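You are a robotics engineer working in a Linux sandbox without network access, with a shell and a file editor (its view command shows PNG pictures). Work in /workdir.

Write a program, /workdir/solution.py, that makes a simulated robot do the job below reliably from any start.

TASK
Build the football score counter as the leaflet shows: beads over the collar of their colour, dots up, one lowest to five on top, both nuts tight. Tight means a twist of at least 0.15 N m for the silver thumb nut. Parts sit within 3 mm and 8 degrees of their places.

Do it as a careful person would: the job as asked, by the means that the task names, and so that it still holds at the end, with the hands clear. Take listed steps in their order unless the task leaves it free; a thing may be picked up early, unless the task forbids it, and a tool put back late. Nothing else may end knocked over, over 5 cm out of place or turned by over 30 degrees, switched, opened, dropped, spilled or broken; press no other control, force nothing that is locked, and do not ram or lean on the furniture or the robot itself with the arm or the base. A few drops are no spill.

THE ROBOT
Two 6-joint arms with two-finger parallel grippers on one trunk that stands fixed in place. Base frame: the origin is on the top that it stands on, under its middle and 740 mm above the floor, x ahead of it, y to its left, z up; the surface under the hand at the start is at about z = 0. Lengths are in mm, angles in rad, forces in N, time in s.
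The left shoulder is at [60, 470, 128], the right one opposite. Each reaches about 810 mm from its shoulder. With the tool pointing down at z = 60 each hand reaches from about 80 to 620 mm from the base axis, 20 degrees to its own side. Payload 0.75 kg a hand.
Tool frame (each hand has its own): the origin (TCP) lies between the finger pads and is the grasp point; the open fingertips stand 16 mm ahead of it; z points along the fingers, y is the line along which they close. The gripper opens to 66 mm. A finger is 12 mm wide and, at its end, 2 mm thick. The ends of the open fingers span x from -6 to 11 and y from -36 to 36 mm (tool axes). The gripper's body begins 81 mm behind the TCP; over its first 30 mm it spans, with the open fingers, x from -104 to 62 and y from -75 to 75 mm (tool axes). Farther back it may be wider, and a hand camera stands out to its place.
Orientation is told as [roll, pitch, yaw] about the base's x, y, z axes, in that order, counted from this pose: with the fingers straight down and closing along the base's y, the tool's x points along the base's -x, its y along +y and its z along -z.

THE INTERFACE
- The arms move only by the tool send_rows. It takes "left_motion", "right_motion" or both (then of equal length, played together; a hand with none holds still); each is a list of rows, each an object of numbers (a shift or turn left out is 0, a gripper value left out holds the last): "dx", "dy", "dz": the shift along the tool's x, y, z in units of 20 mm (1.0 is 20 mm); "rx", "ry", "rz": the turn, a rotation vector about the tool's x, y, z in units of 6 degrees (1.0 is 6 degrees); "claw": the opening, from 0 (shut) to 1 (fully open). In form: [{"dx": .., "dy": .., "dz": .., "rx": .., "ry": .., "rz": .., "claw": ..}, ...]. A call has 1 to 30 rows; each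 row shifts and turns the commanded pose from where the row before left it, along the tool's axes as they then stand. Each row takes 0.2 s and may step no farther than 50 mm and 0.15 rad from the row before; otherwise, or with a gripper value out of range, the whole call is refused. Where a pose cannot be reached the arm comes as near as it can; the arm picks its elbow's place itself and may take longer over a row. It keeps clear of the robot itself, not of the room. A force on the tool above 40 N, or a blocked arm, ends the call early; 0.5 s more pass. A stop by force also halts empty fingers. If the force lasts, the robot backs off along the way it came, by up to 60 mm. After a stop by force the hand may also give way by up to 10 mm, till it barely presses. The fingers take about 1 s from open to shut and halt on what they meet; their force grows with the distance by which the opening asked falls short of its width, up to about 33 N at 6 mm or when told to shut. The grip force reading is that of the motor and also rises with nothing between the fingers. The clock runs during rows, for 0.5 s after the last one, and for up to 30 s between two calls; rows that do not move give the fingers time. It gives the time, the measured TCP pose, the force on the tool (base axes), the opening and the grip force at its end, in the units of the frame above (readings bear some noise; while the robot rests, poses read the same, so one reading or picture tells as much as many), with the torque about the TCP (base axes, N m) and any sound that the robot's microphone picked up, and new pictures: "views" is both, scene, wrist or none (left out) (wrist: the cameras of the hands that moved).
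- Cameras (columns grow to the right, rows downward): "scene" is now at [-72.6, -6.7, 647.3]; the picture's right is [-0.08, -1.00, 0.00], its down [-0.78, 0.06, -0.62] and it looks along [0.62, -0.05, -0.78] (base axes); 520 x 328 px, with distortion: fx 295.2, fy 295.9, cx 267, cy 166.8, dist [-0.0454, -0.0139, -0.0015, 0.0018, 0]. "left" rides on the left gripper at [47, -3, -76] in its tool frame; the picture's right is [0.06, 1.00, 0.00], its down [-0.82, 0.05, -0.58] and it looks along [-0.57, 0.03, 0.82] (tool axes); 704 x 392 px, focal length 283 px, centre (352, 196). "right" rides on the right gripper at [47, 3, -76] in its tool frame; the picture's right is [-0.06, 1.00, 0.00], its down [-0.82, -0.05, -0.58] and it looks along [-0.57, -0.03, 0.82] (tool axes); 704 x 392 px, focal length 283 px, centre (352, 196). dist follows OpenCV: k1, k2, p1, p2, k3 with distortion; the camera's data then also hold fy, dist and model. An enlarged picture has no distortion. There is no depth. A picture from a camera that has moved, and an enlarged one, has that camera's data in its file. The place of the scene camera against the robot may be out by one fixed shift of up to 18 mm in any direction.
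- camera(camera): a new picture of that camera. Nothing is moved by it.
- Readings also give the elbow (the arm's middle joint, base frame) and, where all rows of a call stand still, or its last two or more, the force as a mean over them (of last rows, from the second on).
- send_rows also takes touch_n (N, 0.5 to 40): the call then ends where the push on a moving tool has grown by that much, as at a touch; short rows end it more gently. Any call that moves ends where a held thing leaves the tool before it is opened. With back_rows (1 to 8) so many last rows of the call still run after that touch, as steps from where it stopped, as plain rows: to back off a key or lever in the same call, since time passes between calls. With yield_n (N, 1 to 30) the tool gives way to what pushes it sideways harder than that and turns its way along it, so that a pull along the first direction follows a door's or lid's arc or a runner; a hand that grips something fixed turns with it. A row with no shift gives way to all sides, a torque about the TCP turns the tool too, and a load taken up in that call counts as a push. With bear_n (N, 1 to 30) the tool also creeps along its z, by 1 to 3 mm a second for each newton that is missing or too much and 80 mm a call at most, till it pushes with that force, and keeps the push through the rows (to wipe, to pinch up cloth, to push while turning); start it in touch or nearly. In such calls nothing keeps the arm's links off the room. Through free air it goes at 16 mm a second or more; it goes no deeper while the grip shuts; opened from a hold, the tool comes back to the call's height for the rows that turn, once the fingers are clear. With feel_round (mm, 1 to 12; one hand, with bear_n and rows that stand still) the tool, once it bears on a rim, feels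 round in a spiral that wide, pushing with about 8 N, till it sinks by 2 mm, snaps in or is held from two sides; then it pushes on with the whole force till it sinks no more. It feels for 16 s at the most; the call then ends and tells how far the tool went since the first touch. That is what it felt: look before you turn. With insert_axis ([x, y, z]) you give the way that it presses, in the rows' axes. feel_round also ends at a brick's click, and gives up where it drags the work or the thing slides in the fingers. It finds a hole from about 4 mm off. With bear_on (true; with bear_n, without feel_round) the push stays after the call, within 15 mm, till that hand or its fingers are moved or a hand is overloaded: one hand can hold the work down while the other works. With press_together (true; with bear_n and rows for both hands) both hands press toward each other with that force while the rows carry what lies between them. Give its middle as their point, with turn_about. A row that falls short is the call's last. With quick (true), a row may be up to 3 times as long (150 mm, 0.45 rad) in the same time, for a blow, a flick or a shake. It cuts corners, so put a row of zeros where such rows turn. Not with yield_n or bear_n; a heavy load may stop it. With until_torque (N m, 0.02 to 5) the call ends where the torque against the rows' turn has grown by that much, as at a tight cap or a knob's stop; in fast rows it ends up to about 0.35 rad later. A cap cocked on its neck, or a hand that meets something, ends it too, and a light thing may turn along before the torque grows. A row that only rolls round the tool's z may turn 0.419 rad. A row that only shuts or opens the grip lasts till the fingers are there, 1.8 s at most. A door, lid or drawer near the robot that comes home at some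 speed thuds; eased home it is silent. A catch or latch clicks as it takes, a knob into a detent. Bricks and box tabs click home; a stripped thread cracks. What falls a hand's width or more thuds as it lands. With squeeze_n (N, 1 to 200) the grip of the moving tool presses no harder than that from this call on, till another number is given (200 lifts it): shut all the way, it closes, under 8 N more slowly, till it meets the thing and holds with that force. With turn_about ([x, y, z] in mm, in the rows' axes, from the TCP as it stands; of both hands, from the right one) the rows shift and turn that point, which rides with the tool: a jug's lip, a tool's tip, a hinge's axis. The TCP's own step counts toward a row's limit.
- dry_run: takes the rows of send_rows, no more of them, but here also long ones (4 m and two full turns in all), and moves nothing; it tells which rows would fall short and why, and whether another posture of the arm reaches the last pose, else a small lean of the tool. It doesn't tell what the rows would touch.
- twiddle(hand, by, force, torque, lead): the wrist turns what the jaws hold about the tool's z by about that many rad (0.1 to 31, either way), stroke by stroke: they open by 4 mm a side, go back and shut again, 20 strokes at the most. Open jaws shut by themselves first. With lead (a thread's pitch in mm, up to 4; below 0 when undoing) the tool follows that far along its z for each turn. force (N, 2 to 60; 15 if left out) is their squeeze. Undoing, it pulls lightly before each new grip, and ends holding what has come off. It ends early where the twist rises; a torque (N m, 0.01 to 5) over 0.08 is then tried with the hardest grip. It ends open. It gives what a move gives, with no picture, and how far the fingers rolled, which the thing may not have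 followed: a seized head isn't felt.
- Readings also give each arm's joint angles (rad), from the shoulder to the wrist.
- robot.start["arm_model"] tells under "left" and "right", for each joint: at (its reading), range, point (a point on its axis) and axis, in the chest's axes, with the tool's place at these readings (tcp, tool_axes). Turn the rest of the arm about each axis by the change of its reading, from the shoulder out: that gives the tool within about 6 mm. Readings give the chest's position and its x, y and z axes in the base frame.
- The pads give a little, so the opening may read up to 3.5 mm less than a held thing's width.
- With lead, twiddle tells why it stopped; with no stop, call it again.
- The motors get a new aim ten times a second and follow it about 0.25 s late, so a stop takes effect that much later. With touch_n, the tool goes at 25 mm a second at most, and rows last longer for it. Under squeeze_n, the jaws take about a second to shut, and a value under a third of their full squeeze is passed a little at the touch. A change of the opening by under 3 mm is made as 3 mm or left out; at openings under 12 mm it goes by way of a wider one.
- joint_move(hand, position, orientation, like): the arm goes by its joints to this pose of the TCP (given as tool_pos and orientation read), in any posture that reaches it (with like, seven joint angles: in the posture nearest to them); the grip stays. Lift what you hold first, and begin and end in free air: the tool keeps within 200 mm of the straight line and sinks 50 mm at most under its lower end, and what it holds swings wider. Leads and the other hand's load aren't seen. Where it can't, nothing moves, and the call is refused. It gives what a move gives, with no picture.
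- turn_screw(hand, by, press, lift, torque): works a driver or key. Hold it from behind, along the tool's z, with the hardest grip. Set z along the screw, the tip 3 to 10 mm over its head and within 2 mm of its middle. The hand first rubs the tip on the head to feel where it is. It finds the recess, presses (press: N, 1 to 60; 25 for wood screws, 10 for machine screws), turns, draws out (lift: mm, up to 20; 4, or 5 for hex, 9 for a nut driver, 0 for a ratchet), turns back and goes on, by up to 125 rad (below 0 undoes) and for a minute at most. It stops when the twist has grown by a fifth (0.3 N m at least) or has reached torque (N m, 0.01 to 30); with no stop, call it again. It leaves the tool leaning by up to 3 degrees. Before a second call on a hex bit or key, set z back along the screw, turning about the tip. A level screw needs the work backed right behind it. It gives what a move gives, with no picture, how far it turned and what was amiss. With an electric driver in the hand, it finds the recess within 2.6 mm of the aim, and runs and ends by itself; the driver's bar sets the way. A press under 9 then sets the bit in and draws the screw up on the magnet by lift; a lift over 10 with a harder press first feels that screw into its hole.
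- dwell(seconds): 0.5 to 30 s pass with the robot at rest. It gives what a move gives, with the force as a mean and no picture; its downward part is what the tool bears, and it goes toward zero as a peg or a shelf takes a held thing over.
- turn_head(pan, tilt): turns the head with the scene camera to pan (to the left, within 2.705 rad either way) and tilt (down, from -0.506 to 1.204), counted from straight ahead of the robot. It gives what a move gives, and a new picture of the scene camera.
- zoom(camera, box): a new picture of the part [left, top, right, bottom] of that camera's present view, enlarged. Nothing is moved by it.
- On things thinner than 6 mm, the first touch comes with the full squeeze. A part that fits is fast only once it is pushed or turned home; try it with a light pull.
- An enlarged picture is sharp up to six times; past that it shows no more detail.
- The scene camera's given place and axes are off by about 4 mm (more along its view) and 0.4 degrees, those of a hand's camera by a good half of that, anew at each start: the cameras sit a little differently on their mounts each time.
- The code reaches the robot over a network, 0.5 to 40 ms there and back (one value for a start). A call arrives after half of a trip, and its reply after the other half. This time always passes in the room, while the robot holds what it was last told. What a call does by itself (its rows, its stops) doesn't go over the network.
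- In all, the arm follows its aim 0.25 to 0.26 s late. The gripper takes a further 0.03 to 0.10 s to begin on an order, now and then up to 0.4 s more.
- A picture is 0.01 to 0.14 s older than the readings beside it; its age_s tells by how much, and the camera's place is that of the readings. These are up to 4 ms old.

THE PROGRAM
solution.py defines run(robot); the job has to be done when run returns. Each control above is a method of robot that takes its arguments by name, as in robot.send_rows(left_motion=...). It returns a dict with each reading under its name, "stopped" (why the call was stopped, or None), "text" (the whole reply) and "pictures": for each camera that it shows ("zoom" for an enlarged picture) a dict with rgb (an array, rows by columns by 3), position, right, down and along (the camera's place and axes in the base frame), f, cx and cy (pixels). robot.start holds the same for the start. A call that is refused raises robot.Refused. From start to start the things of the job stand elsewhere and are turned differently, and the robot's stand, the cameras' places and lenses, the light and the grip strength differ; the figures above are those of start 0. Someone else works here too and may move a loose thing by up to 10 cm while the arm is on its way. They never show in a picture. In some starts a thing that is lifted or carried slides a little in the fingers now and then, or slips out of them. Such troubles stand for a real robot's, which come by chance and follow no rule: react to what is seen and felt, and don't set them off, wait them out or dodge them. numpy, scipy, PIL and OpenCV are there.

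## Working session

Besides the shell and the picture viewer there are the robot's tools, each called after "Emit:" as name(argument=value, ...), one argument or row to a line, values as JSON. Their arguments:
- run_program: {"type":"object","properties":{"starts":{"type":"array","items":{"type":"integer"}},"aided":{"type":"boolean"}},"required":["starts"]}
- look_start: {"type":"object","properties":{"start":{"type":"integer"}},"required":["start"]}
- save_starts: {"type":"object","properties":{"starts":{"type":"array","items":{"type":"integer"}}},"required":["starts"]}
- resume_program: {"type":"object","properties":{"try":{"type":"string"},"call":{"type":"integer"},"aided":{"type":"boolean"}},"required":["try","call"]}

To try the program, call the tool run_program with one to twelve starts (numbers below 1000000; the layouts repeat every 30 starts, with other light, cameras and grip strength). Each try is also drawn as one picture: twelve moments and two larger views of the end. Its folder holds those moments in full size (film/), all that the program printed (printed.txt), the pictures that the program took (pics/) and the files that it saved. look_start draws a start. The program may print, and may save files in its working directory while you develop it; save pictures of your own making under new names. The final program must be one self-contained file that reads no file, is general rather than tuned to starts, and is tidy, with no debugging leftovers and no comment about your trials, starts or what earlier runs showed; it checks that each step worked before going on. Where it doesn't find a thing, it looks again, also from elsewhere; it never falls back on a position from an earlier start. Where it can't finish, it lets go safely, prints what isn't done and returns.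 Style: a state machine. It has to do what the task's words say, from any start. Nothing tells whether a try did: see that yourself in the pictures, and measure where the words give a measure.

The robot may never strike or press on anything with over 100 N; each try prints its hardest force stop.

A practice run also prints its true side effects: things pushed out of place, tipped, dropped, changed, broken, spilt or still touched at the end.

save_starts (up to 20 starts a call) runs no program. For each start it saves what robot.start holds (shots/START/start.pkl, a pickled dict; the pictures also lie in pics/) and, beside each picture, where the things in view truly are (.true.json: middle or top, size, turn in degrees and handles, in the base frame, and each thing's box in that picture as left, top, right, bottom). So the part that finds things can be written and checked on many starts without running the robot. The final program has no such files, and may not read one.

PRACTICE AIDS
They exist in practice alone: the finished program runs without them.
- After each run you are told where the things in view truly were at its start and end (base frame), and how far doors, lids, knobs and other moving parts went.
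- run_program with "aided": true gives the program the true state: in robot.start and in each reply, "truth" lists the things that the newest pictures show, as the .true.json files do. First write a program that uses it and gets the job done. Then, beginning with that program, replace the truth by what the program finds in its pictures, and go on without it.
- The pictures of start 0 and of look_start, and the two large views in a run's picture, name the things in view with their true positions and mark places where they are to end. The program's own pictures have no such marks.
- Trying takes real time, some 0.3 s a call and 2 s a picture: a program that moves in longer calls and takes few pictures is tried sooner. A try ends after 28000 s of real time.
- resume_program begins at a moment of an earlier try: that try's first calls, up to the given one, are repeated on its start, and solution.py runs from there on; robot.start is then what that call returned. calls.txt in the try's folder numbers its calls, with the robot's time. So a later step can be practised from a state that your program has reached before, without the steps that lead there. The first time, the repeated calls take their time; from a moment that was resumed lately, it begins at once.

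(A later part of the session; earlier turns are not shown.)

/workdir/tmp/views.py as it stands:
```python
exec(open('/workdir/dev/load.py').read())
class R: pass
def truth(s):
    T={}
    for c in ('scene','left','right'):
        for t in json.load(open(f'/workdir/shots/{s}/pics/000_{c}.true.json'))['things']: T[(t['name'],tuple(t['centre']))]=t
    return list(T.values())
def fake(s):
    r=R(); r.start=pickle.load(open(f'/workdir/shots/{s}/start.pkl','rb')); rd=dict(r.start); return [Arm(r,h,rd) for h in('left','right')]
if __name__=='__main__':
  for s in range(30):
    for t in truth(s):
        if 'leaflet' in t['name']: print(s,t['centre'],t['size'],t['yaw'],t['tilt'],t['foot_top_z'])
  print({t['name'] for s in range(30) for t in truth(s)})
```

```bash
cd /workdir && cat src/e_room.py src/i_plans.py
```

```text
# ---------------------------------------------------------------- obstacles and routes

# The hand behind its fingers, as boxes in the tool's frame: rail, its two ends, camera, motor, wrist.
HAND_BOXES = np.array([[(-30, -76, -110), (28, 76, -81)], [(-30, -76, -81), (28, -16, -64)],
                       [(-30, 16, -81), (28, 76, -64)], [(25, -15, -100), (64, 15, -68)],
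                       [(-128, -26, -155), (-25, 26, -98)], [(-35, -40, -230), (35, 40, -110)]], float)
LINK_RADIUS = 45.0
FAR = 30.0    # clearances are not told beyond this


class Block:
    """A box, or a cylinder along its own z, that the hands keep clear of."""

    def __init__(self, where, half, barrel=False):
        self.pose, self.half, self.barrel = where, np.asarray(half, float), barrel
        self.extent = np.abs(where[:3, :3]) @ self.half

    def distance(self, points):
        local = np.abs((points - self.pose[:3, 3]) @ self.pose[:3, :3])
        if self.barrel:
            beyond = np.stack([np.hypot(local[:, 0], local[:, 1]), local[:, 2]], 1) - self.half[1:]
        else:
            beyond = local - self.half
        return outside(beyond)

    def corners(self):
        level = around(24) if self.barrel else np.array([(1, 1, 0), (1, -1, 0), (-1, -1, 0), (-1, 1, 0)])
        return apply(self.pose, np.concatenate([level + UP, level - UP]) * self.half)


def outside(beyond):
    """Signed distances from a solid, given how far the points lie beyond each of its bounds."""
    return np.linalg.norm(beyond.clip(0), axis=1) + beyond.max(1).clip(max=0)


def box_between(frame, low, high):
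    return Block(frame @ pose(None, np.add(low, high) / 2), np.subtract(high, low) / 2)


def post(place, radius, low, high):
    return Block(pose(None, [place[0], place[1], (low + high) / 2]), [radius, radius, (high - low) / 2], True)


def box_points(low, high, pitch):
    """Points on the faces of a box."""
    grid = np.array(list(itertools.product(*[np.linspace(a, b, int((b - a) / pitch) + 2) for a, b in zip(low, high)])))
    return grid[np.any(np.isclose(grid, low) | np.isclose(grid, high), 1)]


@functools.lru_cache(64)
def hand_points(opening, pitch):
    finger = finger_points(opening, pitch * 0.7)
    return np.concatenate([finger, finger * [1, -1, 1]] + [box_points(*box, pitch) for box in HAND_BOXES])


def arm_blocks(arm):
    upper, fore, tool = arm.linkage.links(arm.posture)
    links = [Block(frame @ pose(None, [0, 0, length / 2]), [LINK_RADIUS, LINK_RADIUS, length / 2 + 30], True)
             for frame, length in ((upper, arm.linkage.upper), (fore, arm.linkage.fore))]
    fingers = [box_between(tool, (-w, -arm.opening / 2 - t, z - 26), (w, arm.opening / 2 + t, z))
               for w, t, z in ((13, 9, 16), (21, 16, -10), (28, 23, -36))]
    return links + fingers + [box_between(tool, *box) for box in HAND_BOXES]


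def clearance(arm, postures, blocks, opening=None, pitch=9, floor=0.0, laden=True):
    """For each posture, how near the hand, what it holds and the forearm come to the blocks or the table."""
    _, fore, tool = arm.linkage.links(np.reshape(postures, (-1, 6)))
    local = hand_points(round(arm.opening if opening is None else opening), pitch)
    if arm.part and laden:
        local = np.concatenate([local, apply(arm.hold, arm.part.points())])
    hand = (local @ np.swapaxes(tool[:, :3, :3], 1, 2) + tool[:, None, :3, 3]).astype(np.float32)
    along = np.linspace(0, arm.linkage.fore, 11)[:, None] * fore[:, None, :3, 2] + fore[:, None, :3, 3]
    nearest = np.minimum(hand[..., 2].min(1) - floor, FAR)
    for points, radius in ((hand, 0.0), (along, LINK_RADIUS)):
        low, high = points.min(1) - FAR - radius, points.max(1) + FAR + radius
        for block in blocks:
            middle = block.pose[:3, 3]
            rows = np.flatnonzero(np.all((middle + block.extent > low) & (middle - block.extent < high), 1))
            some = points[rows]
            near = np.all(np.abs(some - middle) < block.extent + FAR + radius, -1)
            if near.any():
                np.minimum.at(nearest, rows[np.nonzero(near)[0]], block.distance(some[near]) - radius)
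    return nearest


def stride(arm, a, b):
    """Roughly the way (mm) that the tool goes between two postures, and the angle that it turns by."""
    tools = arm.linkage.tool(np.linspace(a, b, 7))
    turns = Rotation.from_matrix(np.swapaxes(tools[:-1, :3, :3], 1, 2) @ tools[1:, :3, :3]).magnitude()
    return 6 * np.linalg.norm(np.diff(tools[:, :3, 3], axis=0), axis=1).max(), 6 * turns.max()


def find_route(arm, goal, blocks, margin, opening=None):
    """Postures between which the arm can go straight by its joints, from its own to `goal`."""
    ends = np.array([arm.posture, goal])
    end_tools = arm.linkage.tool(ends)
    end_room = clearance(arm, ends, blocks, opening, 16)

    def free(a, b):
        way, turn = stride(arm, a, b)
        postures = np.linspace(a, b, int((way + 130 * turn) / 14) + 2)
        off = np.linalg.norm(arm.linkage.tool(postures)[:, None, :3, 3] - end_tools[:, :3, 3], axis=2)
        needed = np.minimum(margin, (end_room - 2 - 0.15 * np.abs(end_room) + 0.15 * off).min(1))
        return all(np.all(clearance(arm, postures[k::4], blocks, opening, 16) >= needed[k::4])
                   for k in (2, 0, 1, 3) if k < len(postures))

    def length(a, b):
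        return np.linalg.norm((a - b) * [450, 400, 300, 200, 200, 120], axis=-1)

    if free(*ends):
        return [goal]
    dice = np.random.default_rng(0)
    for scatter in (15, 50, 110):
        stops = []
        for end, other, tool in zip(ends, ends[::-1], end_tools):
            inward = unit((arm.linkage.shoulder - tool[:3, 3]) * [1, 1, 0])
            shifts = [UP * rise + inward * back + dice.normal(0, scatter, 3) * [1, 1, 0.3]
                      for rise in (30, 70, 120, 170, 220) for back in (0, 0, 40, 90, 160)]
            tried = arm.linkage.posture([shifted(tool, shift) for shift in shifts])
            tried[:, 2] = tried[:, 2].clip(arm.linkage.limits[0, 2] + 0.05)
            tried[:, 3:] += dice.uniform(0, scatter / 110, (len(tried), 1)) * (other - tried)[:, 3:]
            tried = tried[arm.linkage.allows(tried) & (clearance(arm, tried, blocks, opening, 16) >= margin)]
            stops.append([end] + [q for q in tried if free(end, q)])
        pairs = sorted(itertools.product(*stops), key=lambda p: length(ends[0], p[0]) + length(*p) + length(p[1], goal))
        for a, b in pairs[1:120]:
            if free(a, b):
                return [q for q in (a, b) if min(length(q, ends)) > 0] + [goal]
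    raise Blocked(f"the {arm.name} arm finds no free way")


def plan_path(arm, goal, blocks, margin=20.0, opening=None):
    """The postures, one a row, that take the arm to `goal` along a free route."""
    path = [arm.posture]
    for stop in find_route(arm, goal, blocks, margin, opening):
        way, turn = stride(arm, path[-1], stop)
        rows = int(max(way / 36, turn / 0.115, np.abs(stop - path[-1]).max() / 0.16) + 3)
        path += list(path[-1] + eased(rows)[:, None] * (stop - path[-1]))
    return path[1:]


def travel(arm, goal, blocks, margin=20.0, opening=None, then=()):
    """Takes the arm to a posture, if the robot accepts the way there and on to the postures `then`."""
    arm.sync()
    path = plan_path(arm, goal, blocks, margin, opening)
    if not arm.accepts(path + list(then)):
        raise Blocked(f"the {arm.name} arm would meet the robot's body")
    stopped = arm.follow(path, claw=opening)
    if stopped:
        raise Trouble(f"the {arm.name} arm was stopped on its way: {stopped}")

# ---------------------------------------------------------------- the room

CLUTTER_HEIGHT = 42.0


class Room:
    """What is known of the table: the counter as far as it is built, the part wanted next, and all else."""

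    def __init__(self, arms):
        self.arms, self.foot, self.part = arms, None, None
        self.stacks, self.barred, self.nuts = dict.fromkeys(RODS, 0), False, []
        self.boards, self.leaflet, self.spots = [], [], []
        self.clutter = [post((300, 0), 300, 0, ROD_TOP)]
        self.body = [post((0, 0), 60, 0, 450)] + [post(arm.linkage.shoulder, radius, 0, height) for arm in arms
                                                  for radius, height in ((70, 170), (125, 22))]

    def rod(self, colour, height=0.0):
        return apply(self.foot, RODS[colour] + UP * height)

    def pile(self, colour):
        return PILE_BASE + self.stacks[colour] * BEAD_HEIGHT

    def foot_shape(self, eye, tips=True):
        return foot_shape(eye, self.stacks, self.barred, self.nuts, tips)

    def base(self):
        return box_between(self.foot, np.r_[-FOOT_HALF, 0], np.r_[FOOT_HALF, FOOT_HEIGHT])

    def uprights(self):
        """The counter without its base."""
        blocks = [post(self.rod(colour), radius, FOOT_HEIGHT, top) for colour in RODS for radius, top in
                  ((ROD_RADIUS, ROD_TOP), (COLLAR_RADIUS, COLLAR_TOP), (BEAD_RADIUS, self.pile(colour)))]
        if self.barred:
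            blocks.append(Block(self.foot @ pose(None, UP * (BAR_TOP - BAR_HALF[2])), BAR_HALF))
        return blocks + [post(self.rod(colour), NUT_RADIUS, BAR_TOP, BAR_TOP + NUT_HEIGHT) for colour in self.nuts]

    def counter(self):
        return [] if self.foot is None else [self.base()] + self.uprights()

    def things(self, arm):
        """All that an arm keeps clear of, but for the boards and the wanted part."""
        other = [block for a in self.arms if a is not arm for block in arm_blocks(a)]
        return self.body + other + self.leaflet + self.clutter + self.counter()

    def blocks(self, arm):
        return self.things(arm) + self.boards + ([self.part.block()] if self.part else [])

    def take_in(self, view):
        """Notes the boards, the leaflet, all that lies about, and the bare spots."""
        self.boards, self.leaflet = view.boards(), view.leaflet() or self.leaflet
        known = view.behind(self.counter() + self.leaflet + ([self.part.block()] if self.part else []), 6)
        self.clutter = [Clutter(opened(view.foreign & ~known, 4.5), CLUTTER_HEIGHT)]
        taken = view.behind(self.counter() + [board for board in self.boards if board.pose[2, 3] > BOARD_TOP])
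        self.spots = []
        for mask, level in ((view.cloth, 0.0), (view.wood, BOARD_TOP)):
            bare = depth_in(~opened(~mask, 3) & ~taken)
            score = bare.clip(max=85) - 0.1 * np.hypot(TABLE[..., 0] - 220, TABLE[..., 1])
            self.spots += [(point * [1, 1, 0] + UP * level, at_points(bare, point))
                           for point in peaks(np.where(bare > 40, score, 0), 1, 90, 5)]

    def open_to(self, view, kind):
        """The cells of a view in which a loose part of this kind can be told from what else is there."""
        fixed = self.uprights() + self.leaflet + self.body + [self.base()] * (kind not in RODS)
        return view.table & view.seen & ~view.behind(fixed, 3)

    def rest(self, part, eye):
        """Slides a part along the line of sight, which tells little of distance, till it rests on something."""
        slides = np.arange(-45, 15, 0.5)[:, None] * unit(part.centre - eye)
        points = (apply(part.pose, part.points()) + slides[:, None]).reshape(-1, 3)
        gaps = [Block(b.pose, b.half - [3, 3, 0]).distance(points) for b in self.boards + [self.base()]]
        touching = np.min(gaps + [points[:, 2]], 0).reshape(len(slides), -1).min(1) <= 0
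        if touching.any():
            part.pose = shifted(part.pose, slides[touching.argmax()])


# ---------------------------------------------------------------- plans for the hands

HOVER, LIFT = 55.0, 45.0
SPARE = 14.0    # by so much the fingers open wider than a part
DEPTH = 9.0    # so far ahead of the TCP a part is held
UPRIGHT_REACH = 514.0    # so far from its shoulder a hand can stand upright over a rod

Grasp = collections.namedtuple("Grasp", "cost arm hold tool")
Fitting = collections.namedtuple("Fitting", "cost colour tool lowest")
Shift = collections.namedtuple("Shift", "cost arm colour tool foot")


def cheapest(plans):
    """The plan that costs least, or None if none can be done."""
    return min((plan for plan in plans if plan and np.isfinite(plan.cost)), key=lambda plan: plan.cost, default=None)


def plain_hold(part, lean=0.0, rise=0.0):
    """The part's pose between the fingers: the tool leans about the line along which they close,
    and grips by `rise` above the part's waist."""
    turn = spin(1, lean) @ TOOL_DOWN
    waist = (NUT_HEIGHT / 2 + NUT_NECK) / 2 * (part.kind == "nut")
    return pose(turn, UP * DEPTH - turn @ UP * (waist + rise))


def round_about(where, hold, count=24):
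    """The tool's poses that have a held thing at `where`, turned about its own axis in so many steps."""
    spins = np.tile(np.eye(4), (count, 1, 1))
    spins[:, :3, :3] = spin(2, np.arange(count) * 2 * np.pi / count)
    return where @ spins @ inv(hold)


def moved(tools, by):
    tools = np.array(tools)
    tools[..., :3, 3] += by
    return tools


def backed(tools, by):
    return moved(tools, -by * tools[..., :3, 2])


def strain(arm, postures):
    """A cost of postures that grows near the joints' limits and near postures that have failed."""
    spare = np.minimum(postures - arm.linkage.limits[0], arm.linkage.limits[1] - postures)
    cost = (12 * (0.35 - spare).clip(0)).sum(-1) + 0.6 * np.abs(postures[..., 3]) + 0.5 * np.abs(postures[..., 5])
    return cost + sum(25 * (1 - np.linalg.norm(postures - q, axis=-1) / 0.6).clip(0) for q in arm.failed)


def grasp_costs(room, arm, tools, opening, lift=LIFT):
    """The cost of coming to each of these poses with open fingers; infinite where it cannot be done."""
    postures = arm.linkage.posture(np.stack([backed(tools, by) for by in (0, 12, 30, HOVER)] + [moved(tools, lift * UP)], 1))
    costs = np.where(arm.linkage.allows(postures, 0.02).all(1), strain(arm, postures[:, 0]), np.inf)
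    for blocks, floor, stages, least, ample in ((room.boards, 0.0, 1, 1.5, 4), (room.things(arm), -FAR, 5, 2, 12)):
        rows = np.flatnonzero(np.isfinite(costs))
        if len(rows):
            free = clearance(arm, postures[rows, :stages], blocks, opening, floor=floor, laden=False)
            free = free.reshape(len(rows), -1).min(1)
            costs[rows] += np.where(free < least, np.inf, 1.5 * (ample - free).clip(0))
    return costs


def grasps(room, part, leans=range(-132, 133, 12)):
    """For each arm and lean the best way to take a part, the cheapest first."""
    where, found = part.pose, []
    if part.round:
        where = pose(swing(UP, where[:3, 2]) @ spin(2, np.arctan2(where[1, 2], where[0, 2])), part.centre)
    rises = np.array([0, 2, 4] if part.kind == "nut" else [0, 2, 4, 6.5])
    for arm, lean in itertools.product(room.arms, leans):
        holds = [plain_hold(part, lean * RAD, rise * np.sign(where[2, 2])) for rise in rises]
        tools = np.concatenate([round_about(where, hold, 24 if part.round else 2) for hold in holds])
        costs = np.repeat(1.5 * rises, len(tools) // len(rises)) + 6 * np.abs(tools[:, 2, 1]) + 0.1 * abs(lean)
        steep = tools[:, 2, 2] < -np.cos(58 * RAD)
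        if steep.any():
            tools, costs = tools[steep], costs[steep] + grasp_costs(room, arm, tools[steep], part.width + SPARE)
            found.append(Grasp(costs.min(), arm, inv(tools[costs.argmin()]) @ part.pose, tools[costs.argmin()]))
    return sorted((grasp for grasp in found if np.isfinite(grasp.cost)), key=lambda grasp: grasp.cost)


def seat(room, part, colour, bottom):
    """The pose of a part that is on its rod, or for the bar on both, with its underside at this height."""
    return room.foot @ pose(None, (RODS[colour] if part.round else 0) + UP * (bottom + part.half[2]))


def final_level(room, part):
    return {"bar": SHOULDER, "nut": BAR_TOP}.get(part.kind) or room.pile(part.kind)


def roll_range(room, arm, tool, opening=44):
    """The first and the last angle of the longest free roll of a hand that stands at this pose."""
    postures = np.tile(arm.linkage.posture(tool), (27, 1))
    postures[:, 5] = np.linspace(-2.6, 2.6, 27)
    free = (clearance(arm, postures, room.body + room.leaflet, opening, 16, laden=False) > 12) & arm.linkage.allows(postures)
    runs = [list(run) for fine, run in itertools.groupby(range(27), free.__getitem__) if fine]
    return postures[max(runs, key=len, default=[0]), 5][[0, -1]]


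def fitting_on(room, arm, part, colour, hold, near=None):
    """The best pose of the tool that has a held part just over a rod, and how low its underside can go."""
    tools = round_about(seat(room, part, colour, ROD_TOP), hold, 24 if part.round else 2)
    end = final_level(room, part)
    levels = np.r_[ROD_TOP + 14, np.linspace(ROD_TOP, end, int((ROD_TOP - end) / 6) + 2)]
    postures = arm.linkage.posture(np.stack([moved(tools, UP * (level - ROD_TOP)) for level in levels], 1))
    fine = np.logical_and.accumulate(arm.linkage.allows(postures, 0.02), 1)
    free = np.zeros(fine.shape)
    if fine.any():
        free[fine] = clearance(arm, postures[fine], room.things(arm), part.width + 8, laden=False)
    lowest = levels[(np.logical_and.accumulate(free >= 3.5, 1).sum(1) - 1).clip(0)]
    costs = strain(arm, postures[:, 1]) + 0.5 * (15 - free[:, :2].min(1)).clip(0)
    costs += 0.15 * (lowest - end) + 2 * (lowest - end - 70).clip(0)
    if near is not None:
        costs += 10 * np.linalg.norm(postures[:, 1] - near, axis=1)
    if part.kind == "nut":
        first, last = roll_range(room, arm, tools[0])
        costs += 4 * np.abs(postures[:, 1, 5] - first - 0.3) + 3 * (first - last) + 16 if last - first > 1.5 else np.inf
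        costs += 0.03 * norm(room.rod(colour) - arm.linkage.shoulder)
    costs[lowest > max(end, SHOULDER - 2 * BEAD_HEIGHT) + 1e-6] = np.inf
    return Fitting(costs.min(), colour, tools[costs.argmin()], lowest[costs.argmin()])


def best_fitting(room, arm, part, hold):
    """How a part that is held so is best put on, or None. A nut must be in line with the hand."""
    if part.kind == "nut":
        colours = [colour for colour in RODS if colour not in room.nuts and angle(hold[:3, 2], -UP) < 8 * RAD]
    else:
        colours = [part.kind] * bool(part.dots) if part.round else ["red"]
    return cheapest(fitting_on(room, arm, part, colour, hold) for colour in colours)


def direct_grasp(room, part, options):
    """The best of these grasps from which the part can be put on, or None."""
    best = None
    for grasp in options:
        if best and grasp.cost > best.cost:
            break
        fitting = best_fitting(room, grasp.arm, part, grasp.hold)
        if fitting:
            best = cheapest([best, grasp._replace(cost=grasp.cost + fitting.cost)])
    return best


def layings(room, arm, part, hold):
    """For each bare spot, the best few poses of the tool at which to let go of a held part.
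    Upright is best; a nut also stands aslant, and round parts lie on their sides."""
    turns = np.array([pose(spin(2, yaw * RAD) @ spin(1, pitch * RAD) @ TOOL_DOWN)
                      for yaw in range(0, 360, 20) for pitch in range(-56, 57, 8)])
    held = turns @ hold
    tilts = np.arccos(held[:, 2, 2].clip(-1, 1)) / RAD
    costs = np.select([tilts < 24, (np.abs(tilts - 48) < 12) & (part.kind == "nut"), np.abs(tilts - 91) < 17],
                      [0.7 * tilts, 45, 70 + np.abs(tilts - 88)], 200 + tilts)
    keep = costs < costs.min() + 130
    turns, held, costs = turns[keep], held[keep], costs[keep]
    below = (part.points() @ np.swapaxes(held[:, :3, :3], 1, 2))[..., 2].min(1)
    found = []
    for spot, bare in room.spots:
        if bare > part.half[0] + 14:
            tools = moved(turns, spot - held[:, :3, 3] + UP * (1.5 - below[:, None]))
            total = costs + grasp_costs(room, arm, tools, part.width + SPARE)
            for _ in range(3):
                k = total.argmin()
                found.append(Grasp(total[k], arm, hold, tools[k]))
                total[np.linalg.norm(tools[:, :3, 0] - tools[k, :3, 0], axis=1) < 0.9] = np.inf
    return sorted((laying for laying in found if np.isfinite(laying.cost)), key=lambda laying: laying.cost)


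def relay_grasp(room, part, options):
    """The best of these grasps for laying the part down anew, or None."""
    best = None
    for grasp in options:
        if best and grasp.cost > best.cost:
            break
        for laying in layings(room, grasp.arm, part, grasp.hold)[:1]:
            best = cheapest([best, grasp._replace(cost=grasp.cost + laying.cost)])
    return best


def best_laying(room, arm):
    """Where to lay down the held part, so that it is easy to go on with it; or None."""
    best = None
    for laying in layings(room, arm, arm.part, arm.hold)[:14]:
        if best and laying.cost + 15 > best.cost:
            break
        lying = Part(arm.part.kind, laying.tool @ arm.hold, 1)
        if lying.tilt < 24 * RAD:
            flat = swing(lying.pose[:3, 2], UP) @ lying.pose[:3, :3]
            lying.pose = pose(flat, lying.centre)
            lying.pose[2, 3] = apply(laying.tool @ arm.hold, lying.points())[:, 2].min() - 1.5 + lying.half[2]
        options = grasps(room, lying, range(-48, 49, 12))
        onward = direct_grasp(room, lying, options)
        cost = onward.cost if onward else 50 + min([grasp.cost for grasp in options], default=100)
        best = cheapest([best, laying._replace(cost=laying.cost + cost)])
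    return best


def overreach(room, foot):
    """By how much the farther rod of a foot, or of each of several, is too far for a hand to turn its nut."""
    rods = foot[..., None, :2, 3] + np.array(list(RODS.values()))[:, :1] * foot[..., None, :2, 0]
    return np.min([np.linalg.norm(rods - arm.linkage.shoulder[:2], axis=-1) for arm in room.arms], 0).max(-1) - UPRIGHT_REACH


def can_finish(room):
    """Whether the bar and the nuts can be put on where the foot stands."""
    bar, nut = Part("bar", None), Part("nut", None)
    holds = [plain_hold(bar, lean * RAD) for lean in (0, 24, -24, 36, -36, 12, -12)]
    return ((room.barred or any(best_fitting(room, arm, bar, hold) for hold in holds for arm in room.arms))
            and all(cheapest(fitting_on(room, arm, nut, colour, plain_hold(nut)) for arm in room.arms)
                    for colour in RODS if colour not in room.nuts))


def foot_places(room):
    """Poses within reach to which the foot can slide freely, the nearest first."""
    steps = np.array([(x, y, 0, 0, 0, turn * RAD) for x in range(-136, 137, 8) for y in range(-136, 137, 8)
                      for turn in range(-24, 25, 8)], float)
    feet = np.tile(room.foot, (len(steps), 1, 1))
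    feet[:, :3, :3] = spin(2, steps[:, 5]) @ room.foot[:3, :3]
    feet[:, :3, 3] += steps[:, :3]
    rim = box_points(np.r_[-FOOT_HALF, 4], np.r_[FOOT_HALF, 5], 12)
    rim = rim[(rim[:, 2] == 4) & np.any(np.abs(rim[:, :2]) == FOOT_HALF, 1)]

    def free(step):
        points = apply(nudged(room.foot, step), rim)
        return np.min([block.distance(points) for block in room.body + room.leaflet + room.clutter + room.boards], 0)

    costs = np.linalg.norm(steps * [1, 1, 0, 0, 0, 70], axis=1)
    costs[(overreach(room, feet) > -5) | (np.linalg.norm(feet[:, :2, 3], axis=1) < 190)] = np.inf
    now, found = free(np.zeros(6)), []
    for k in np.argsort(costs)[:1500]:
        if np.isfinite(costs[k]) and len(found) < 40 and all(
                np.all(free(share * steps[k]) >= np.minimum(now - 1, 8)) for share in (1, 0.75, 0.5, 0.25)):
            found.append((costs[k] + (16 - free(steps[k]).min()).clip(0), k))
    return [feet[k] for _, k in sorted(found)]


def best_shift(room):
    """How to bring the foot within reach by one of its rods, or None."""
    for foot in foot_places(room)[:12]:
        after, plans = copy.copy(room), []
        after.foot = foot
        for arm, colour in itertools.product(room.arms, RODS) if can_finish(after) else ():
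            heights = np.arange(SHOULDER - 18, room.pile(colour) + 14, -25)
            tools = np.concatenate([round_about(pose(None, room.rod(colour, z)), pose(spin(1, lean * RAD) @ TOOL_DOWN, 2 * UP))
                                    for z in heights for lean in (0, 20, -20, 40, -40, 60, -60, 85, -85)])
            costs = 0.06 * tools[:, 2, 3] + 4 * tools[:, 2, 2] + 4 + grasp_costs(room, arm, tools, 36, 6)
            costs += grasp_costs(after, arm, foot @ inv(room.foot) @ tools, 36, 6)
            plans.append(Shift(costs.min(), arm, colour, tools[costs.argmin()], foot))
        if cheapest(plans):
            return cheapest(plans)
    return None


def sight_postures(room, arm, colours, near):
    """Postures close to `near`, the best first, from which the camera sees the ends of these rods past the hand."""
    start = arm.linkage.tool(near)
    tip = np.mean([room.rod(colour, ROD_TOP) for colour in colours], 0)
    ahead = unit(np.cross(start[:3, 1], -UP) * [1, 1, 0])
    side = np.cross(ahead, UP)
    tools = [moved(pose(rot(lean * RAD * side), tip) @ pose(None, -tip) @ start, -back * ahead + aside * side + rise * UP)
             for lean in (-20, 0, 20) for back in (0, 15, 30, 45, 65) for aside in (-45, -25, 0, 25, 45) for rise in (12, 30, 55)]
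    postures = arm.linkage.posture(tools)
    postures = postures[arm.linkage.allows(postures, 0.02)]
    picture = Picture(arm.robot.start["pictures"][arm.name])
    arm.cover(picture)
    arm.cover(picture, part=True)
    marks = np.array([[room.rod(colour, z) + 6 * out for z in (SHOULDER - 10, SHOULDER, ROD_TOP) for out in around(6)]
                      for colour in colours])
    corners = apply(room.foot, [(x, y, FOOT_HEIGHT) for x in (-55, 0, 55) for y in (-38, 38)])
    costs = []
    for q, tool in zip(postures, arm.linkage.tool(postures)):
        picture.pose = tool @ arm.mount()
        ends = picture.shows(picture.project(marks), 12).mean(1)
        costs.append(6 * norm(q - near) - 10 * ends.max() - 4 * ends.mean() - 1.5 * picture.shows(picture.project(corners)).mean())
    postures = postures[np.argsort(costs)[:30]]
    return postures[clearance(arm, postures, room.blocks(arm)) >= 8] if len(postures) else postures
```

```bash
cd /workdir && cat src/j_skills.py; cat tmp/t1.py
```

```text
# ---------------------------------------------------------------- looks and moves that the job is made of

SEATED_NUT = BAR_TOP + NUT_HEIGHT / 2 + 0.6
TIGHT = 0.32    # the twist that is read, of which the wrist's friction takes a little


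def park(room, arm):
    """Takes an arm aside, out of the scene camera's view of the table."""
    goal = arm.linkage.posture(pose(TOOL_DOWN, [280, 430 * np.sign(arm.linkage.shoulder[1]), 250]))
    if np.abs(goal - arm.posture).max() > 0.08:
        travel(arm, goal, room.blocks(arm))


def rise(room, arm, height=ROD_TOP + 30):
    """Lifts the hand straight up, as far toward this height as it is free to go."""
    tools = moved(np.tile(arm.tool, (12, 1, 1)), np.linspace(0, height - arm.tool[2, 3], 12)[:, None] * UP)
    postures = arm.linkage.posture(tools)
    free = clearance(arm, postures, room.things(arm), pitch=16)
    count = np.logical_and.accumulate(arm.linkage.allows(postures, 0.05) & (free >= min(free[0] - 1, 15))).sum()
    if count and tools[count - 1, 2, 3] > arm.tool[2, 3] + 20:
        arm.glide(tools[count - 1], 130)


def search(room, view, look, wanted, passed):
    """The wanted part as a view and enlarged pictures show it, else a bead whose dots do not show, else None."""
    guesses = view.guesses(wanted.kind, room.open_to(view, wanted.kind))
    stuck = [] if wanted.kind == "nut" else [seat(room, wanted, wanted.kind, SHOULDER + 8)]
    unread = None
    for guess in guesses + stuck:
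        if sum(norm((guess[:3, 3] - place)[:2]) < 15 for place in passed) > 1:
            continue
        part, on_table = Part(wanted.kind, guess), guess[2, 3] < SHOULDER
        picture = look(guess[:3, 3], 60 if part.round else 150)
        picture.hidden |= picture.behind(room.uprights() * bool(on_table), 1)
        quality = part.locate(picture, guess, 16, {"nut": np.pi, "bar": 0.6}.get(part.kind, 1.6))
        log("  seen", part.kind, part.dots, part.centre, "tilt", part.tilt / RAD, "q", quality)  # DEV
        if quality > 0.5:
            if on_table:
                room.rest(part, picture.eye)
            if part.dots == wanted.dots:
                return part
            unread = unread or (None if part.dots else part)
    return unread


def straightened(part):
    """Sets a round part upright where it seems to lean so little that it must lie flat."""
    if part.round and part.tilt < 9 * RAD:
        part.pose = pose(swing(part.pose[:3, 2], UP) @ part.pose[:3, :3], part.centre)


def look_closely(arm, part, reach):
    """Finds a part near the hand anew. Tells whether it is there."""
    guess, dots = part.pose, part.dots
    picture = arm.look(part.centre, 45 + 2 * reach) if part.round else arm.look()
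    quality = part.locate(picture, guess, reach, 0.45)
    log("  close", part, "by", part.centre - guess[:3, 3], "tilt", part.tilt / RAD, "turned", angle(part.pose[:3, 2], guess[:3, 2]) / RAD, "q", quality)  # DEV
    if quality < GOOD_FIT:
        part.pose, part.dots = guess, dots
    return quality >= GOOD_FIT


def regauge(arm):
    """Measures how the part sits in the fingers."""
    part, before = arm.part, arm.hold
    part.pose = arm.tool @ before
    if not (arm.holds(part) and (look_closely(arm, part, 7) or look_closely(arm, part, 18))):
        raise Trouble(f"{part} is not in the fingers as it should be")
    arm.hold = inv(arm.tool) @ part.pose
    if part.kind == "nut" and angle(arm.hold[:3, 2], before[:3, 2]) < 3.5 * RAD:
        arm.hold[:3, :3] = before[:3, :3]
    log("  hold", arm.hold[:3, 3], "axis", arm.hold[:3, 2] / RAD, "open", arm.opening, "force", arm.read("grasp_force"))  # DEV


def sight_foot(room, arm, picture, colours):
    """Corrects the foot's place by a picture of the hand's camera, so that the ends of these rods come out right."""
    fit = fit_foot(picture, room.foot_shape, room.foot, [4, 4, 1, 0.004, 0.004, 0.04])
    tip = np.mean([RODS[colour] for colour in colours], 0) + ROD_TOP * UP
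    log("  foot by", apply(fit.pose, tip) - apply(room.foot, tip), gap(room.foot, fit.pose)[5] / RAD, np.array([fit.found(g) for g in ("tip", "rod", "box", "collar")]).T.ravel())  # DEV
    if fit.found("tip")[0] < 0.3 or fit.quality() < 0.4:
        return False
    level = standing(0, 0, yaw_of(fit.pose))
    room.foot = shifted(level, (apply(fit.pose, tip) - apply(level, tip)) * [1, 1, 0])
    return True


def bead_shows(room, picture, foot, colour, count):
    """Whether the far rim of a rod's bead with this number shows; None where it would not stand out."""
    seen = copy.copy(room)
    seen.foot, seen.stacks = foot, {**room.stacks, colour: count - 1}
    nearest = min(RODS, key=lambda c: norm(seen.rod(c) - picture.eye))
    blocks = [block for block in seen.uprights() if nearest != colour or block.half[0] == ROD_RADIUS
              or norm((block.pose[:3, 3] - seen.rod(colour))[:2]) < 1]
    rim = seen.rod(colour, PILE_BASE + count * BEAD_HEIGHT - 1) + np.concatenate([r * around(48) for r in (13.6, 14.3)])
    column, row = np.rint(picture.project(rim)).clip(0, picture.size - 1).astype(int).T
    clear = ~picture.behind(blocks, 1.5)[row, column]
    log("  rim", colour, count, clear.sum(), colour_mask(picture, colour)[row, column][clear].sum())  # DEV
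    return bool(colour_mask(picture, colour)[row, column][clear].mean() > 0.5) if clear.sum() >= 6 else None


def seat_error(head, part, where):
    """How far above its seat `where` the scene camera sees a part; infinite if it is not on the rods."""
    picture = head.look(where[:3, 3], 60 if part.round else 150)
    quality = part.locate(picture, where, 9, 0.3)
    (_, height), *_ = np.linalg.lstsq(np.c_[part.centre - picture.eye, -UP], where[:3, 3] - picture.eye, rcond=None)
    aside = norm(np.cross(unit(part.centre - picture.eye), where[:3, 3] + height * UP - picture.eye))
    log("  seat", part, "height", height, "aside", aside, "tilt", part.tilt / RAD, "q", quality)  # DEV
    return height if quality > 0.42 and aside < 4 and part.tilt < (12 if part.round else 4) * RAD else np.inf


def underside(arm):
    return (arm.tool @ arm.hold)[2, 3] - arm.part.half[2]


def grip_nut(room, arm, colour, nut, angle_wanted, squeeze):
    """Lets go of a nut that is on its rod, rolls to this angle of the wrist, and takes it anew."""
    arm.synced = False
    arm.let_go(42)
    arm.roll(angle_wanted - arm.posture[5], 0.4)
    if not look_closely(arm, nut, 6) or norm((nut.centre - room.rod(colour))[:2]) > 12:
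        raise Trouble("the nut is not on its rod")
    room.foot = shifted(room.foot, (nut.centre - room.rod(colour)) * [1, 1, 0])
    nut.pose = pose(None, nut.centre)
    goal = nearest_turn(round_about(nut.pose, plain_hold(nut), 360), arm.tool)
    miss = gap(arm.tool, goal)
    if norm(miss[:2]) > 1.3 or abs(miss[2]) > 2.5 or norm(miss[3:]) > 1.5 * RAD:
        arm.settle(goal, DEPTH * UP, 1.0, 2.0, 3)
    arm.grip(0, squeeze)
    log("  nut z", nut.centre[2], "miss", miss[:3], gap(arm.tool, goal)[:3], "open", arm.opening, "J6", arm.posture[5])  # DEV
    if not arm.holds(nut):
        raise Trouble("the fingers have missed the nut")


def nearest_turn(tools, to):
    return tools[np.argmax((tools[:, :3, :3] * to[:3, :3]).sum((1, 2)))]


def twist_home(arm, press):
    """Bears down on a nut, which keeps the foot from turning along, and turns it bit by bit. Tells the twist."""
    arm.send(arm.linkage.posture([moved(arm.aim, -share * press * UP) for share in (0.25, 0.5, 0.75, 1)]))
    twists = [0.0, 0.0]
    for _ in range(22):
        arm.roll(0.04, 0.02)
        twists.append(float(arm.read("torque")[2]))
        if min(twists[-2:]) > TIGHT - 0.03 or twists[-1] > TIGHT + 0.08:
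            break
    log("  twists", np.array(twists[2:]), "F", arm.read("wrist_force"))  # DEV
    return float(np.convolve(twists, [0.5, 0.5]).max())
exec(open('/workdir/tmp/views.py').read().split("if __name__")[0])
import time
def log(*a,**k): pass
def room_of(s):
    room=Room(fake(s)); room.clutter=[]
    for a in room.arms:
        q=a.linkage.posture(pose(TOOL_DOWN,[280,430*np.sign(a.linkage.shoulder[1]),250])); a.readings[a.name+'_tool_pos']=a.linkage.tool(q)[:3,3]; a.readings[a.name+'_orientation']=[0,0,0]
    for t in truth(s):
        n=t['name']; c=np.array(t['centre']); W=pose(spin(2,t.get('yaw',0)*RAD),c)
        if 'foot' in n and 'ball' not in n: room.foot=standing(c[0],c[1],t['yaw']*RAD)
        elif 'leaflet' in n: room.leaflet=[Block(W@pose(spin(0,-27*RAD),[0,-96+67+18,-10]),[210,20,155])]
        elif 'board' in n: room.boards.append(Block(pose(W[:3,:3],[c[0],c[1],4]),[110,95,4]) if t['size'][0]>t['size'][1] else Block(pose(W[:3,:3],[c[0],c[1],4]),[95,110,4]))
        else: room.clutter.append(Block(pose(W[:3,:3],[c[0],c[1],21]),np.r_[np.array(t.get('size',[200,200]))[:2]/2+3,21]))
    return room
if __name__=='__main__':
  for s in range(30):
    room=room_of(s); o=overreach(room,room.foot); t0=time.time(); cf=can_finish(room); t1=time.time()
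    if o>0 or not cf:
        p=best_shift(room)
        print(s,'over %.0f'%o,cf,len(room.boards),'foot',room.foot[:2,3],round(yaw_of(room.foot)/RAD),'t %.1f %.1f'%(t1-t0,time.time()-t1),p and (gap(room.foot,p.foot)[[0,1,5]],p.arm.name,p.colour,round(p.tool[2,3]),round(angle(p.tool[:3,2],-UP)/RAD),round(p.cost,1)))
```

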